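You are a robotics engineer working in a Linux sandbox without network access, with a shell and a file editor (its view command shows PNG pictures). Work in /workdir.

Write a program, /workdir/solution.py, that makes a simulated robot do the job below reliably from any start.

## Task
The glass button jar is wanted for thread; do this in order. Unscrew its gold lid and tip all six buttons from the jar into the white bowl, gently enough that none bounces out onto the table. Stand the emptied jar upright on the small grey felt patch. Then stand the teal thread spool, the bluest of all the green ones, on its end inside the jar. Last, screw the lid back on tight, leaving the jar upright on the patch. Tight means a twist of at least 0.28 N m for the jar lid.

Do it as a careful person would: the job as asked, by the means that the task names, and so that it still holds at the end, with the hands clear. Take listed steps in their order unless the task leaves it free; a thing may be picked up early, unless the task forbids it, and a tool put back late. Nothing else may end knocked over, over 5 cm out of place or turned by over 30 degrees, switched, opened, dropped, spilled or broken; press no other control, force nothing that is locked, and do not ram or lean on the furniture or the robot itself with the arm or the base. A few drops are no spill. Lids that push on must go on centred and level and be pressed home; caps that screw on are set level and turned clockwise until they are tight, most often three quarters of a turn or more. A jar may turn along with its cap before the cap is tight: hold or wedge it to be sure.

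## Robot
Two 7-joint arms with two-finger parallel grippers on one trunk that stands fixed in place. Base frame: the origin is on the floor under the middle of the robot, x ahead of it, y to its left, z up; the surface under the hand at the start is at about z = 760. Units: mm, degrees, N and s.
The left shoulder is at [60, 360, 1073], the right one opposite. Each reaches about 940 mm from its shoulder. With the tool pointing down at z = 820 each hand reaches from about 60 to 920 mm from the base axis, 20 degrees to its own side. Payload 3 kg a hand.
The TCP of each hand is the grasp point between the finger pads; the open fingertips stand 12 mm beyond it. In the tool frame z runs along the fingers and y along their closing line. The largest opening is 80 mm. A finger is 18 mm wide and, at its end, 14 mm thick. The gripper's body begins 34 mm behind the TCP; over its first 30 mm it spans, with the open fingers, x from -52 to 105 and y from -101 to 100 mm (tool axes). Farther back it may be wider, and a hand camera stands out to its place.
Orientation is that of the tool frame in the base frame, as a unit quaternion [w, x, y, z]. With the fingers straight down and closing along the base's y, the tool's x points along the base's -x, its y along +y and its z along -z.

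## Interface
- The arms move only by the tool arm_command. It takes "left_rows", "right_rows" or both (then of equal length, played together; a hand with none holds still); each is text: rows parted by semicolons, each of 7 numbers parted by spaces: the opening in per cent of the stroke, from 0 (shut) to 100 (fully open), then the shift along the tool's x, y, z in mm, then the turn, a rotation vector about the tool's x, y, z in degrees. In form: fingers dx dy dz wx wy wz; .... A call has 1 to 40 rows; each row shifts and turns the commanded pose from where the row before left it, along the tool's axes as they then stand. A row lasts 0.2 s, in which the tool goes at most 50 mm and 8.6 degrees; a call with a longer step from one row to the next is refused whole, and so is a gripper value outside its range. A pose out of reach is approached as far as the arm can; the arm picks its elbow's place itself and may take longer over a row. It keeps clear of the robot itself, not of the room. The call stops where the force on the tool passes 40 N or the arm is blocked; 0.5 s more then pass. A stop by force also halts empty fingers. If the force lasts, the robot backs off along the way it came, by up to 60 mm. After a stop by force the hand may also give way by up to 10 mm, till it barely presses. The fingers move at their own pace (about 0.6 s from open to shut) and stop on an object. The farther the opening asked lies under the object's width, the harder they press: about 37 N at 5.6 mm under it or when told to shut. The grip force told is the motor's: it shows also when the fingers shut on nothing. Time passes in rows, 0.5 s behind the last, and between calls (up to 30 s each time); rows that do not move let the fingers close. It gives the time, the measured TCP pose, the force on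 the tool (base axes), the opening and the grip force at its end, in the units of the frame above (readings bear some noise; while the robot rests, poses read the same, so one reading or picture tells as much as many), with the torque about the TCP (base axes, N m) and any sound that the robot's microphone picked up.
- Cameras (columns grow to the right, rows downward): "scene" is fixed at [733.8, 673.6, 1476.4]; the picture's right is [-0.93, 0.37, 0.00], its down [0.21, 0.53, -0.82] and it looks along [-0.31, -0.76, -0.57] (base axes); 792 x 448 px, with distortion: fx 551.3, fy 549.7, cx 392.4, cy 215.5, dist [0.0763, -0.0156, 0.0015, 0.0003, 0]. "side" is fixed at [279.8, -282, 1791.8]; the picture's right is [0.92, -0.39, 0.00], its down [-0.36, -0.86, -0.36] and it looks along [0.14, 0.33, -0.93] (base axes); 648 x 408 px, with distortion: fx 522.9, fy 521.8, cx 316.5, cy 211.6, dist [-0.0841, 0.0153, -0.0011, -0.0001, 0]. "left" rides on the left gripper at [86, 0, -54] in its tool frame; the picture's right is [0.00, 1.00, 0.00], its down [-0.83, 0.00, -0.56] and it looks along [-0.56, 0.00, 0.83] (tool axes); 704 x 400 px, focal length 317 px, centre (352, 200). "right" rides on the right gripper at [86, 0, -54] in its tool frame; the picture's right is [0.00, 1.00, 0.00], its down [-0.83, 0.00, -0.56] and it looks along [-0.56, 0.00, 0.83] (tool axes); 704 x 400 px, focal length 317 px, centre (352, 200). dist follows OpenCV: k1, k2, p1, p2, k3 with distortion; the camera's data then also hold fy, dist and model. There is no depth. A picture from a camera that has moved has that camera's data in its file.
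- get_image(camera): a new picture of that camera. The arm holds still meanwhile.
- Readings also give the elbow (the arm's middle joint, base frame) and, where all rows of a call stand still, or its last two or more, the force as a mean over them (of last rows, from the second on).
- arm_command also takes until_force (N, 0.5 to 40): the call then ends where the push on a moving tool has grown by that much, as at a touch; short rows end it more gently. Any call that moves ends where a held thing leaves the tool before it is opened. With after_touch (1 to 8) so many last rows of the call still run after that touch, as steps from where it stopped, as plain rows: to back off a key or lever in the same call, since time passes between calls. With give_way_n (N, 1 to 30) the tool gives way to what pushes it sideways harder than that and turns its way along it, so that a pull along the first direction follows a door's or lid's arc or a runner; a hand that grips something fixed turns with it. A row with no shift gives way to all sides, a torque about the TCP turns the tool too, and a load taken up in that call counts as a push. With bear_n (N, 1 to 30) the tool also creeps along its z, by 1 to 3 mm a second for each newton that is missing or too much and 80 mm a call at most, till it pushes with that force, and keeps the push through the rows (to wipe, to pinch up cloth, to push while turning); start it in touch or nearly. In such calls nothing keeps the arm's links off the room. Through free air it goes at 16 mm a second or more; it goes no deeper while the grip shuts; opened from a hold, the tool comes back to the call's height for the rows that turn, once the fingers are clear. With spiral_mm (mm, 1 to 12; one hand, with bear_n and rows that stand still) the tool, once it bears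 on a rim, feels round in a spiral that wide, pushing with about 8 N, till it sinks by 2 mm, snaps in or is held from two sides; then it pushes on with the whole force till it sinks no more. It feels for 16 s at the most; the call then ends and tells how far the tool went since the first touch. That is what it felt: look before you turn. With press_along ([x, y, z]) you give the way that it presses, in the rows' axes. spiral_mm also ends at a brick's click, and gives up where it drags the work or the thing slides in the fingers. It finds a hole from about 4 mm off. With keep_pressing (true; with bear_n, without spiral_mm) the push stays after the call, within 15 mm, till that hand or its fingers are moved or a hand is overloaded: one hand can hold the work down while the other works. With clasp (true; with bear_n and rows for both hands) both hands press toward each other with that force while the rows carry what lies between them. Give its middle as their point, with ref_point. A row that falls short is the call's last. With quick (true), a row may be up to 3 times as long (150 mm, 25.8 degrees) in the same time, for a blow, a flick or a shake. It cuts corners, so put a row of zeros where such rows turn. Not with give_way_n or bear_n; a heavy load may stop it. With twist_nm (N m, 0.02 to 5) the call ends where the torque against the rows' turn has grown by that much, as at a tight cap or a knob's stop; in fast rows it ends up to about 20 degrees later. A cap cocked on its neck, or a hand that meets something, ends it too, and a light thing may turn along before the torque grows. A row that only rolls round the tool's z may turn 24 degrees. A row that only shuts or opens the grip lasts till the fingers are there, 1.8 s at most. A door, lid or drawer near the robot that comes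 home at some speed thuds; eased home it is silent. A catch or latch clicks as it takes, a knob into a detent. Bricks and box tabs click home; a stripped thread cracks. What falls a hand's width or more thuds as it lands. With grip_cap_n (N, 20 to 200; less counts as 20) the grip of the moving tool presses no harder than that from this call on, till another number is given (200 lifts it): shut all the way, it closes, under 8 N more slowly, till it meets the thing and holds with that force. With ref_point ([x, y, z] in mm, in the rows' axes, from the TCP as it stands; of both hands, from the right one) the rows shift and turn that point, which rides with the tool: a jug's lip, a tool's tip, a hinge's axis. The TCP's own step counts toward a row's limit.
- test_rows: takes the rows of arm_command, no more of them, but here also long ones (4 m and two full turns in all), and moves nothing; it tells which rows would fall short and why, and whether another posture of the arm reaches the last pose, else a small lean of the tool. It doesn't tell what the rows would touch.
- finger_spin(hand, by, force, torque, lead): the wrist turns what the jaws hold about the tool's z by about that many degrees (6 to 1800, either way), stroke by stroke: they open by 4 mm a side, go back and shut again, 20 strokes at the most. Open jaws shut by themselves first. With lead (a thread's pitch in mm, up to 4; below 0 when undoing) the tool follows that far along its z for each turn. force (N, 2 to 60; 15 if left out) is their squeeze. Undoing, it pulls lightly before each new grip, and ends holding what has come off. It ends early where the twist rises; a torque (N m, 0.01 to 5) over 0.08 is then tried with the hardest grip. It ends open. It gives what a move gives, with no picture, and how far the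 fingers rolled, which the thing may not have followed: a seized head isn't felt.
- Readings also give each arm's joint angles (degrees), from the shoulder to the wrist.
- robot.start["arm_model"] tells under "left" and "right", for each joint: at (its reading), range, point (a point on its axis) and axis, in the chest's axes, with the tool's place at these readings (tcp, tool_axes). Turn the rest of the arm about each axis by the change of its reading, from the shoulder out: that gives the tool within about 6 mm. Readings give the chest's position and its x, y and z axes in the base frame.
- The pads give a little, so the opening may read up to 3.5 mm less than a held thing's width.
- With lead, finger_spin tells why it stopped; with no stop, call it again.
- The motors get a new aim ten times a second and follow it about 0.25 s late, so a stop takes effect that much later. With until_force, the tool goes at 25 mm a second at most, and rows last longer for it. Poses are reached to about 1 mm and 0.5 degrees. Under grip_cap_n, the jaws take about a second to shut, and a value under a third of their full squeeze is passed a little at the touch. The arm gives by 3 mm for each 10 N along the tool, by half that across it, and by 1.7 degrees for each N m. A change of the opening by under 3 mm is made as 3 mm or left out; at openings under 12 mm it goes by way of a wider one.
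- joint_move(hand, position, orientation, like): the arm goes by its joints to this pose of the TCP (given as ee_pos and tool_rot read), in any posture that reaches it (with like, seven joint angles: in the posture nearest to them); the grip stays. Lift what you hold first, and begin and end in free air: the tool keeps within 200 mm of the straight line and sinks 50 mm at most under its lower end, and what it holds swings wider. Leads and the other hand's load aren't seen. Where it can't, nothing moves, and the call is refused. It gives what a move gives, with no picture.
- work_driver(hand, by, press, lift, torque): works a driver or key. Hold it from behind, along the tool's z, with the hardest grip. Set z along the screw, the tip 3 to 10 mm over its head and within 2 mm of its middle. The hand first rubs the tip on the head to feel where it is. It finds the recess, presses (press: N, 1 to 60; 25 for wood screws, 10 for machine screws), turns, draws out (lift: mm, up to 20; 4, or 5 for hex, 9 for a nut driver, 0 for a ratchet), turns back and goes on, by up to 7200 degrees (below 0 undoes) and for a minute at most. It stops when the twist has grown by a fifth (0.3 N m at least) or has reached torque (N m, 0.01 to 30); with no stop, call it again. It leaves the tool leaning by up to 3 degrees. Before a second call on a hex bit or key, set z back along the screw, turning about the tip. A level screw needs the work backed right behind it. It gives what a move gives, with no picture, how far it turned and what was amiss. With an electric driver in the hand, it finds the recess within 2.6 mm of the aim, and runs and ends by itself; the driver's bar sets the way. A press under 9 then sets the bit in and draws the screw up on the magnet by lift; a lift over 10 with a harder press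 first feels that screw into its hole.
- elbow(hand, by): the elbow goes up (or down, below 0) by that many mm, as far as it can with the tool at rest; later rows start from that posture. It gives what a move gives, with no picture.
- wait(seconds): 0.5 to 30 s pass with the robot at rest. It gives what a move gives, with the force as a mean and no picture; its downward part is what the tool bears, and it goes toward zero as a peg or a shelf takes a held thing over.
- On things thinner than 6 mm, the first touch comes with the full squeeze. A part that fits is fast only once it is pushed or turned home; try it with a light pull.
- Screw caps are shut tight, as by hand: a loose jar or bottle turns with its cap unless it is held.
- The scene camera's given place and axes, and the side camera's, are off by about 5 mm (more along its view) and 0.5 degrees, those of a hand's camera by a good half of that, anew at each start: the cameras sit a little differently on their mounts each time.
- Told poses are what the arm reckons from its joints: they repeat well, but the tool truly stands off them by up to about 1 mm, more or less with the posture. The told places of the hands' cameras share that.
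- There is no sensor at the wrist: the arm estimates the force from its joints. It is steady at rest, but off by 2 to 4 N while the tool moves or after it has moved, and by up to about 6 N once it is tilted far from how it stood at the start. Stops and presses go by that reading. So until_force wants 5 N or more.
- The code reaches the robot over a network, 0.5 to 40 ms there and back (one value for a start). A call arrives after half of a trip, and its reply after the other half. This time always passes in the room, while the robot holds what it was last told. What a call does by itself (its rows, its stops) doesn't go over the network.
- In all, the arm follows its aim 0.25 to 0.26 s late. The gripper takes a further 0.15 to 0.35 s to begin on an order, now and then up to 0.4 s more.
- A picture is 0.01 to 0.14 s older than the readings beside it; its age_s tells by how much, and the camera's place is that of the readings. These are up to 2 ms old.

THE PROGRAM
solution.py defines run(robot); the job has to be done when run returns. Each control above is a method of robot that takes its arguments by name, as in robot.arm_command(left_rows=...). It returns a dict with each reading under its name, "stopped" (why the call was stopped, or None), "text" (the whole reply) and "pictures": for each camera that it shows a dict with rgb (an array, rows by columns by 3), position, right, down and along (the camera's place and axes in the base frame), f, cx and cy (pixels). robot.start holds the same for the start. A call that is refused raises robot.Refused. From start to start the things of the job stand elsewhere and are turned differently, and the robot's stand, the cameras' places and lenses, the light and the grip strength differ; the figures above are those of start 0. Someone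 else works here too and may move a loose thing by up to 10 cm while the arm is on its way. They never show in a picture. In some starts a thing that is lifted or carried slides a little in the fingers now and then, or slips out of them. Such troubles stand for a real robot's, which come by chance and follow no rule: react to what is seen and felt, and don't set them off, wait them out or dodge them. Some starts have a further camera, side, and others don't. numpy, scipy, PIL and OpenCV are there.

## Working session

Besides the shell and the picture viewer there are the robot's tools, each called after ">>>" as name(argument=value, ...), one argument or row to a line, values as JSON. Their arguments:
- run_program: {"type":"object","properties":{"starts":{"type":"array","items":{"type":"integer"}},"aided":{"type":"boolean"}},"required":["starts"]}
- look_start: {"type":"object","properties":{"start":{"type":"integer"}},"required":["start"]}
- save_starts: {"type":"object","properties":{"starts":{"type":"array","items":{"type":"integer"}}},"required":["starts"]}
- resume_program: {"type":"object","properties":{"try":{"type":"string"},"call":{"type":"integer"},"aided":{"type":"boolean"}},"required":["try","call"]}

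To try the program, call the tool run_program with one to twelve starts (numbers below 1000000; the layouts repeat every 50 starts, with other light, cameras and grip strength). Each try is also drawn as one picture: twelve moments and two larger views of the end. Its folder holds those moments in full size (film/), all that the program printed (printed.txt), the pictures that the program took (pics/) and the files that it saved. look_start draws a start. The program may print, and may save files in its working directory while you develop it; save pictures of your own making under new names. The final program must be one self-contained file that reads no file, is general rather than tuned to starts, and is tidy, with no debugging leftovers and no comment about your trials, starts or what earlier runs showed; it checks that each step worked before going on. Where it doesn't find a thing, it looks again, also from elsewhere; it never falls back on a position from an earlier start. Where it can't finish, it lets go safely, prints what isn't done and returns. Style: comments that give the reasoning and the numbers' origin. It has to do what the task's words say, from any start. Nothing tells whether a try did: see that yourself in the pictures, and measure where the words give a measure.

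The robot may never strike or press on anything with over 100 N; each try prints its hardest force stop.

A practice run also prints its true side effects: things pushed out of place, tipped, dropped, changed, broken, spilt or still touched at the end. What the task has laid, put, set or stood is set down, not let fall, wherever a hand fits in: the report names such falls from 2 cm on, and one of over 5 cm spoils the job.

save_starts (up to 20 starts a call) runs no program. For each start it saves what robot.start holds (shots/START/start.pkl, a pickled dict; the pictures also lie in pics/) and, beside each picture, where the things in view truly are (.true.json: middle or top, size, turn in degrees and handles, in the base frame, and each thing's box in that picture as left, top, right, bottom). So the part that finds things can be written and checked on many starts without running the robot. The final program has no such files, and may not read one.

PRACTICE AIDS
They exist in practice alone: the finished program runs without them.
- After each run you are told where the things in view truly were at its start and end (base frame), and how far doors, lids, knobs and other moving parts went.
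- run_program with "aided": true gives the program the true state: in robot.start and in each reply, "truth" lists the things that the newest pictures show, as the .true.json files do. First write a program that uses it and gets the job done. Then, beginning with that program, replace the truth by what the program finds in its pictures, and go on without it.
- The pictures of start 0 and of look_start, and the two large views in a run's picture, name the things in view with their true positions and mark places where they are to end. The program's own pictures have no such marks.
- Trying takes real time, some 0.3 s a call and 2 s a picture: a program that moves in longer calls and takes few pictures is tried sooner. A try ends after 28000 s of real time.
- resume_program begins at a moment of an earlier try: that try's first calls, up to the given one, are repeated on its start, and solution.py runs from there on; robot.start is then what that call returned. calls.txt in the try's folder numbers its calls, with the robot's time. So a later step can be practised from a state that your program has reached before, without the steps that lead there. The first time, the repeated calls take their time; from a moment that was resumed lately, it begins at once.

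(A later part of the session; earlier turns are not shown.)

```bash
cd /workdir && ./mk && python3 -m pyflakes solution.py; grep -n -i "truth\|open(\|pickle\|trial\|start [0-9]\|earlier run\|debug\|TODO" solution.py; grep -n "print(" solution.py; sed -n 43,345p src/e_see.py
```

```text
2312 solution.py
2187:        print(f"The lid is tightened to about {twist:.2f} N m.")
2287:            print(f"While {name}: {trouble}")
2309:            print("Not done:", ", ".join(name for name, _ in steps[number:]))
2312:    print("Finished, but " + " and ".join(job.flaws) if job.flaws else "Done.")
SPOOL_SHAPE = np.vstack([circle(SPOOL_R - inset, end * (SPOOL_L / 2 - short))   # edges rounded by 5 mm
                         for end in (-1, 1) for inset, short in ((0, 5), (1.5, 1.5), (5, 0))])


def outline(shot, points):
    """Sides of the convex outline of points in the picture: starts, vectors, outward normals."""
    uv = shot.project(points)
    corners = uv[cv2.convexHull(uv.astype(np.float32), returnPoints=False)[:, 0]]
    sides = np.roll(corners, -1, 0) - corners
    return corners, sides, unit(sides[:, ::-1] * (1, -1))


def fit_outline(views, shape, T, slack, search, ridge=False, axes=np.eye(3)):
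    """Move a shape from the pose T until its outline lies on the edge of a score image.

    views are (shot, score) pairs, with the score high inside the thing, or along a thin ridge.
    slack is how far each of the shifts along, and turns about, the axes may be expected to go.
    search is how many mm off the outline may be. Gives the pose and the share of the visible
    outline that was found.
    """
    def placed(x):
        x = x * slack
        return pose(T[:3, 3] + axes @ x[:3], turn(axes @ x[3:], 1) @ T[:3, :3])

    def offsets(x):
        points = shape @ placed(x)[:3, :3].T + placed(x)[:3, 3]
        parts = []
        for (shot, _), edge in zip(views, edges):
            corners, _, normals = outline(shot, points)
            parts.append((edge @ normals.T - (corners * normals).sum(1)).max(1))
        return np.concatenate(parts)

    def misfit(x):
        # Edges far off the outline belong to something else and count less and less. Neighbouring
        # edge points err together, so all of them count as about a dozen good to a pixel.
        d = offsets(x) / spread
        return np.append(0.3 * spread * np.sign(d) * np.sqrt(np.log1p(d * d)), x)

    slack, x = np.array(slack, float), np.zeros(6)
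    for width in (search, search, search / 2, search / 4, 0):
        edges, tried = [], 0
        for shot, score in views:
            corners, sides, normals = outline(shot, shape @ placed(x)[:3, :3].T + placed(x)[:3, 3])
            ends = np.cumsum(np.linalg.norm(sides, axis=1))
            along = (np.arange(150) + 0.5) * ends[-1] / 150
            i = np.searchsorted(ends, along)
            spots = corners[i] + sides[i] - unit(sides[i]) * (ends[i] - along)[:, None]
            per_mm = shot.focal[0] / max((placed(x)[:3, :3] @ shape.mean(0) + placed(x)[:3, 3] - shot.place)
                                         @ shot.frame[:3, 2], 30)
            reach = 4 + width * per_mm
            t = np.arange(-reach, reach + 0.1, 0.25)
            profiles = sample(score, spots[:, None] + t[:, None] * normals[i][:, None])
            if ridge:   # matched to the ring's 3 mm wire
                response = ndimage.gaussian_filter1d(profiles, 4 * max(per_mm, 1), axis=1)
            else:       # a full step comes out near 1
                response = -16 * ndimage.gaussian_filter1d(profiles, 4, axis=1, order=1)
            best = (response * np.exp(-0.5 * (t / reach) ** 2)).argmax(1)
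            edge = spots + t[best, None] * normals[i]
            shown = sample(shot.shown, np.stack([spots, edge])).min(0) > 0.99
            found = shown & (response[np.arange(150), best] > 0.15) & (abs(t[best]) < reach - 0.5)
            edges.append(edge[found])
            tried += shown.sum()
        if sum(map(len, edges)) < 20:
            return T, 0.0
        spread = max(1.0, reach / 5)
        x = least_squares(misfit, x, max_nfev=15).x
    return placed(x), (abs(offsets(x)) < max(1.5, 0.7 * per_mm)).sum() / max(tried, 50)


def correlate(image, kernel):
    return cv2.filter2D(image.astype(np.float32), -1, kernel.astype(np.float32), borderType=cv2.BORDER_CONSTANT)


def stencil(reach, scale):
    steps = scale * np.arange(-int(reach / scale), int(reach / scale) + 1)
    return np.meshgrid(steps, steps, indexing="ij")


def mean_under(values, valid, kernel, least=0.6):
    """Mean of the valid values under a kernel; where less than least of it is seen, it fades."""
    return correlate(values * valid, kernel) / np.maximum(correlate(valid, kernel), least * kernel.sum())


def peak(score, points):
    i = np.unravel_index(score.argmax(), score.shape)
    return points[i], score[i]


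ON_TABLE = (5, 5, 0.01, 0.01, 0.01, 0.01)   # slack of a thing that stands at a known height
ANY_HEIGHT = (5, 5, 10, 0.01, 0.01, 0.01)
ANY_WAY = (5, 5, 5, 8, 8, 8)


def find_lid(shot, z, near, reach, shape=LID_SHAPE, slack=ON_TABLE):
    """Pose of a gold lid whose top is at about the level z, or None."""
    gold = goldness(shot)
    values, valid, points = shot.plan(gold, z, near, reach + 40, 2.0)
    radius = np.hypot(*stencil(40, 2.0))
    score = mean_under(values, valid, radius < LID_R - 2) - mean_under(values, valid, abs(radius - LID_R - 8) < 4)
    for _ in range(3):
        centre, match = peak(score, points)
        if match < 0.35:
            break
        T, share = fit_outline([(shot, gold)], shape, pose(centre), slack, 10)
        if share > 0.6:
            return T
        score[apart(points, centre) < 40] = 0
    return None


def open_side_up(shot, top):
    """Whether a slanting view looks into the lid. Over its flat top the yellow varies by 0.2 at the
    most, and across the hollow with its deep gold wall by 0.55 or more."""
    values, valid, points = shot.plan(shot.tones(1.0)[1], top[2], top, LID_R, 1.0)
    return np.ptp(np.percentile(values[valid & (apart(points, top) < LID_R - 5)], (5, 95))) > 0.37


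def find_ring(shot, base, near, reach, slack=ON_TABLE):
    """Pose of the open jar, standing at the level base, from the gold ring on its neck; or None."""
    gold = thin_gold(shot, at_height(near, base + RING_H))
    values, valid, points = shot.plan(gold, base + RING_H, near, reach + 40, 1.5)
    off = np.hypot(*stencil(36, 1.5)) - RING_R
    wire, within, without = (mean_under(values, valid, abs(off - d) < 2) for d in (0, -7, 7))
    centre, match = peak(wire - np.maximum(within, without), points)
    T, share = fit_outline([(shot, gold)], RING_SHAPE, pose(at_height(centre, base)), slack, 6, ridge=True)
    return T if match > 0.1 and share > 0.55 else None


def find_held_ring(shot, hand, jar):
    """Pose of the open jar in the fingers of a hand, near the pose jar; or None.

    The pads let it slide along the tool's x and z and swing about its y, and in no other way.
    """
    axes, ring = hand[:3, :3], jar @ pose(RING_H * Z)
    gold = thin_gold(shot, ring[:3, 3])
    x, z = stencil(30, 2.0)
    middles = ring[:3, 3] + np.outer(x, axes[:, 0]) + np.outer(z, axes[:, 2])
    best = (-1, ring)
    for angle in range(-32, 33, 4):
        R = turn(axes[:, 1], angle) @ ring[:3, :3]
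        uv = shot.project(middles[:, None] + circle(RING_R) @ R.T)
        seen = sample(shot.shown, uv)
        middle, match = peak((sample(gold, uv) * seen).sum(1) / np.maximum(seen.sum(1), 45), middles)
        best = max(best, (match, pose(middle, R)), key=lambda b: b[0])
    T, share = fit_outline([(shot, gold)], circle(RING_R), best[1], (4, 1, 4, 1, 8, 1), 4, True, axes)
    return T @ pose(-RING_H * Z) if share > 0.6 else None


def slopes(shot, z, near, reach, scale):
    """Plan view of the sharp edges (gradient per mm), of brightness and of colourfulness.

    Shadows have soft borders, and taking out the blurred gradient drops them.
    """
    light, yellow, green = shot.tones(0.7)
    values, valid, points = shot.plan(np.dstack([light, np.hypot(yellow, green)]), z, near, reach, scale)
    light, colour = values.transpose(2, 0, 1)
    dx, dy = np.gradient(blur(light, 0.8) - blur(light, 3), scale)
    return dx, dy, light, blur(colour, 2), ndimage.binary_erosion(valid, iterations=2), points


def find_bowl(shot, near, reach, least=0.7):
    """Pose of the bowl's foot, or None, and its match.

    White on white, it shows by its rim, of which the share least has to be in view.
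    """
    dx, dy, light, colour, valid, points = slopes(shot, TABLE + BOWL_H, near, reach + 70, 1.5)
    if not valid.any():
        return None, 0.0
    weight = valid * (dx * dx + dy * dy) / (dx * dx + dy * dy + 0.003 ** 2)
    x, y = stencil(66, 1.5)
    radius = np.hypot(x, y)
    rim = abs(radius - BOWL_R + 1) < 2.5
    # Even multiples of the angle let dark-to-light and light-to-dark edges count alike, and three
    # of them make the match sharp in direction: a rim scores over 0.44, other things up to 0.3.
    score = sum(correlate(weight * wave(k * np.arctan2(dy, dx)), rim * wave(k * np.arctan2(y, x)))
                for k in (2, 4, 6) for wave in (np.cos, np.sin)) / 3
    score /= np.maximum(correlate(valid, rim), least * rim.sum())
    white = (colour < 0.15) & (light > np.percentile(light[valid], 75) - 0.9)
    score *= ramp(mean_under(white, valid, abs(radius - 50) < 8, 0.8 * least), 0.3, 0.7)
    centre, match = peak(score * (points[..., 0] > GRID_ORIGIN[0] + 60) * (apart(points, near) < reach + 10), points)
    # With so little room to stray in, a close search can trust a weaker match.
    return pose(at_height(centre, TABLE)) if match > (0.36 if reach > 30 else 0.25) else None, match


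def find_felt(shot, near, reach, jar=None, was=None):
    """Pose of the felt's top, or None, and its match.

    It is a plain and colourless rectangle, darker than the table by 0.4 to 1 in log brightness.
    Most of its border has to be in view, unless the jar is close enough to hide it. One corner alone
    fits two ways, so a match counts for less the more it differs from the felt's last pose, was.
    """
    dx, dy, light, colour, valid, points = slopes(shot, TABLE + FELT_H, near, reach + 70, 2.0)
    if not valid.any():
        return None, 0.0
    least = 0.7 if jar is None else np.interp(apart(points, jar), (40, 130, 180), (0.3, 0.4, 0.7))
    size = np.sqrt(dx * dx + dy * dy + 0.015 ** 2)
    dx, dy = dx / size * valid, dy / size * valid
    grey = (colour < 0.2) * (size < 0.03) * (abs(light - np.percentile(light[valid], 75) + 0.8) < 0.55)
    x, y = stencil(68, 2.0)
    best = (0, 0, None)
    for heading in range(0, 180, 4):
        u, v = toward(heading)[:2], toward(heading + 90)[:2]
        a, b = x * u[0] + y * u[1], x * v[0] + y * v[1]
        over_a, over_b = abs(a) - FELT_SIZE[0] / 2, abs(b) - FELT_SIZE[1] / 2
        border = abs(np.maximum(over_a, over_b)) < 2
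        normal = np.where((over_a > over_b)[..., None], np.sign(a)[..., None] * u, np.sign(b)[..., None] * v)
        score = ((correlate(dx, border * normal[..., 0]) + correlate(dy, border * normal[..., 1]))
                 / np.maximum(correlate(valid, border), least * border.sum()))
        inside = abs(np.maximum(over_a, over_b) + 9) < 4
        score *= mean_under(grey, valid, inside, least - 0.25)
        belief = score if was is None else (score * np.interp(apart(points, was[:3, 3]), (8, 20), (1, 0.85))
                                            * (1 if abs(toward(heading) @ was[:3, 0]) > 0.9 else 0.65))
        match, weight = peak(belief, score)
        best = max(best, (weight, match, pose(peak(belief, points)[0], turn(Z, heading))), key=lambda b: b[0])
    _, match, T = best
    return T if match > (0.55 if reach > 150 else 0.5) else None, match


def buttons_in(shot, jar):
    """Whether anything shows on the floor of the jar, seen from straight above.

    Buttons that slid back mostly stand on edge along the wall, so the level of their middles counts.
    Even so, 15 square mm of each stand out: by 0.13 in log brightness if it is black or white, else
    by 0.1 in yellowness. The felt under the bare glass stays below 0.11 and 0.03.
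    """
    values, _, points = shot.plan(np.dstack(shot.tones(0.7)[:2]), jar[2] + JAR_FLOOR + 11, jar, 32, 0.5)
    floor = (apart(points, jar) < 27.5).astype(np.float32)[..., None]
    around = blur(values * floor, 6) / np.maximum(blur(floor, 6), 1e-3)[..., None]
    marked = abs(blur(floor * (values - around), 1.4)) > (0.115, 0.06)
    return marked.sum((0, 1)).max() * 0.5 ** 2 > 15


def dark_spots(shot, near, reach):
    """Places, on a 2 mm grid, where something small and dark lies on white, as most of the buttons do."""
    values, valid, points = shot.plan(np.log(blur(shot.rgb, 1.0).min(2) + 8), TABLE + 6, near, reach, 2.0)
    dark = ndimage.grey_closing(values, (25, 25)) - values > 0.5
    return points[ndimage.binary_opening(dark & valid, iterations=2)]


def bluest_green(shot, near, reach):
    """The bluest patch of green thread as wide as a spool: its middle, its blueness, and the next one's."""
    green, blue = greens(shot, 1.0)
    values, valid, points = shot.plan(np.dstack([green, green * blue]), TABLE + 25, near, reach + 15, 2.0)
    patch = np.hypot(*stencil(12, 2.0)) < 12
    share, blueness = (mean_under(v, valid, patch) for v in values.transpose(2, 0, 1))
    solid = mean_under(ndimage.binary_fill_holes(values[..., 0] > 0.5), valid, patch)   # the core leaves a hole
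    score = blueness / np.maximum(share, 0.5) * (solid > 0.85)
    centre, best = peak(score, points)
    return centre, best, score[apart(points, centre) > SPOOL_L].max()


def teal_among_greens(views):
    """Place of the bluest green spool, and the blueness that divides it from the other greens.

    The light's colour shifts them all, so the divide is set halfway between the bluest and the
    next, and 0.03 lower for the arm's shadow. Gives None if no spool stands out.
    """
    finds = [bluest_green(shot, middle, 650) for shot, middle in views]
    place, best, _ = max(finds, key=lambda find: find[1])
    halfway = [(first + second) / 2 for p, first, second in finds if apart(p, place) < SPOOL_L and first > second > 0]
    return (place, np.median(halfway) - 0.03) if halfway and best > 0.5 else (None, 0.55)


def find_spool(shot, near, reach, divide):
    """Pose of the teal spool, lying or standing on the table, or None."""
    centre, blueness, _ = bluest_green(shot, near, reach)
    if blueness < divide:
        return None
    teal = tealness(shot, divide)
    values, _, points = shot.plan(teal, TABLE + SPOOL_R, centre, 60, 1.0)
    labels, _ = ndimage.label(ndimage.binary_opening(ndimage.binary_fill_holes(values > 0.5), iterations=4))
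    patch = points[labels == max(labels[55:66, 55:66].max(), 1)]
    if len(patch) < 500:
        return None
    middle, lengthwise = patch.mean(0), np.linalg.eigh(np.cov(patch.T))[1][:, 2]
    lying = fit_outline([(shot, teal)], SPOOL_SHAPE, pose(middle, swing(Z, lengthwise)), ON_TABLE[:5] + (15,), 6)
    middle = shot.hit(shot.project(middle), TABLE + (SPOOL_L + STUB) / 2)   # it may stand on its core or its thread
    standing = fit_outline([(shot, teal)], SPOOL_SHAPE, pose(middle), ON_TABLE, 6)
    T, share = max(lying, standing, key=lambda fit: fit[1])
    return T if share > 0.45 else None


def spool_lean(shot, jar):
    """How far the core is off the middle of the thread, seen from straight above; None if the jar
    holds no spool. Resting on the thread's edge, 16 degrees over, the spool shows 4 mm or more."""
    values, _, points = shot.plan(greens(shot, 0.8)[0], jar[2] + JAR_FLOOR + STUB + SPOOL_L, jar, JAR_R, 0.5)
    whole = ndimage.binary_fill_holes(values > 0.5)
    core = ndimage.binary_opening(whole & (values <= 0.5), iterations=5)
    if whole.sum() * 0.5 ** 2 < 0.6 * np.pi * SPOOL_R ** 2:
        return None
    return apart(points[core].mean(0), points[whole].mean(0)) if core.any() else SPOOL_R


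def spool_stirred(before, after, jar):
    """Area in mm2 that thread has won or lost between two pictures of the open jar from one place.

    Shifts of up to 3 mm are left out: the fingers may move the whole jar that far as they shut.
    To topple, the spool has to pass 11 degrees, which moves its top by 11 mm and gives about 100 mm2.
    """
    level = jar[2] + JAR_FLOOR + STUB + SPOOL_L
    plans = [shot.plan(greens(shot, 0.8)[0], level, jar, JAR_R, 0.5) for shot in (before, after)]
    inside = plans[0][1] & plans[1][1] & (apart(plans[0][2], jar) < JAR_R - 3)
    return 0.5 ** 2 * sum((inside & (one > 0.5) & (ndimage.distance_transform_edt(two < 0.25, 0.5) > 3)).sum()
python3.13: No module named pyflakes
```

```bash
cd /workdir && ./mk && wc -l solution.py && grep -n "truth\|pickle\|open(" solution.py | head
```

```text
2312 solution.py
2312 solution.py
```

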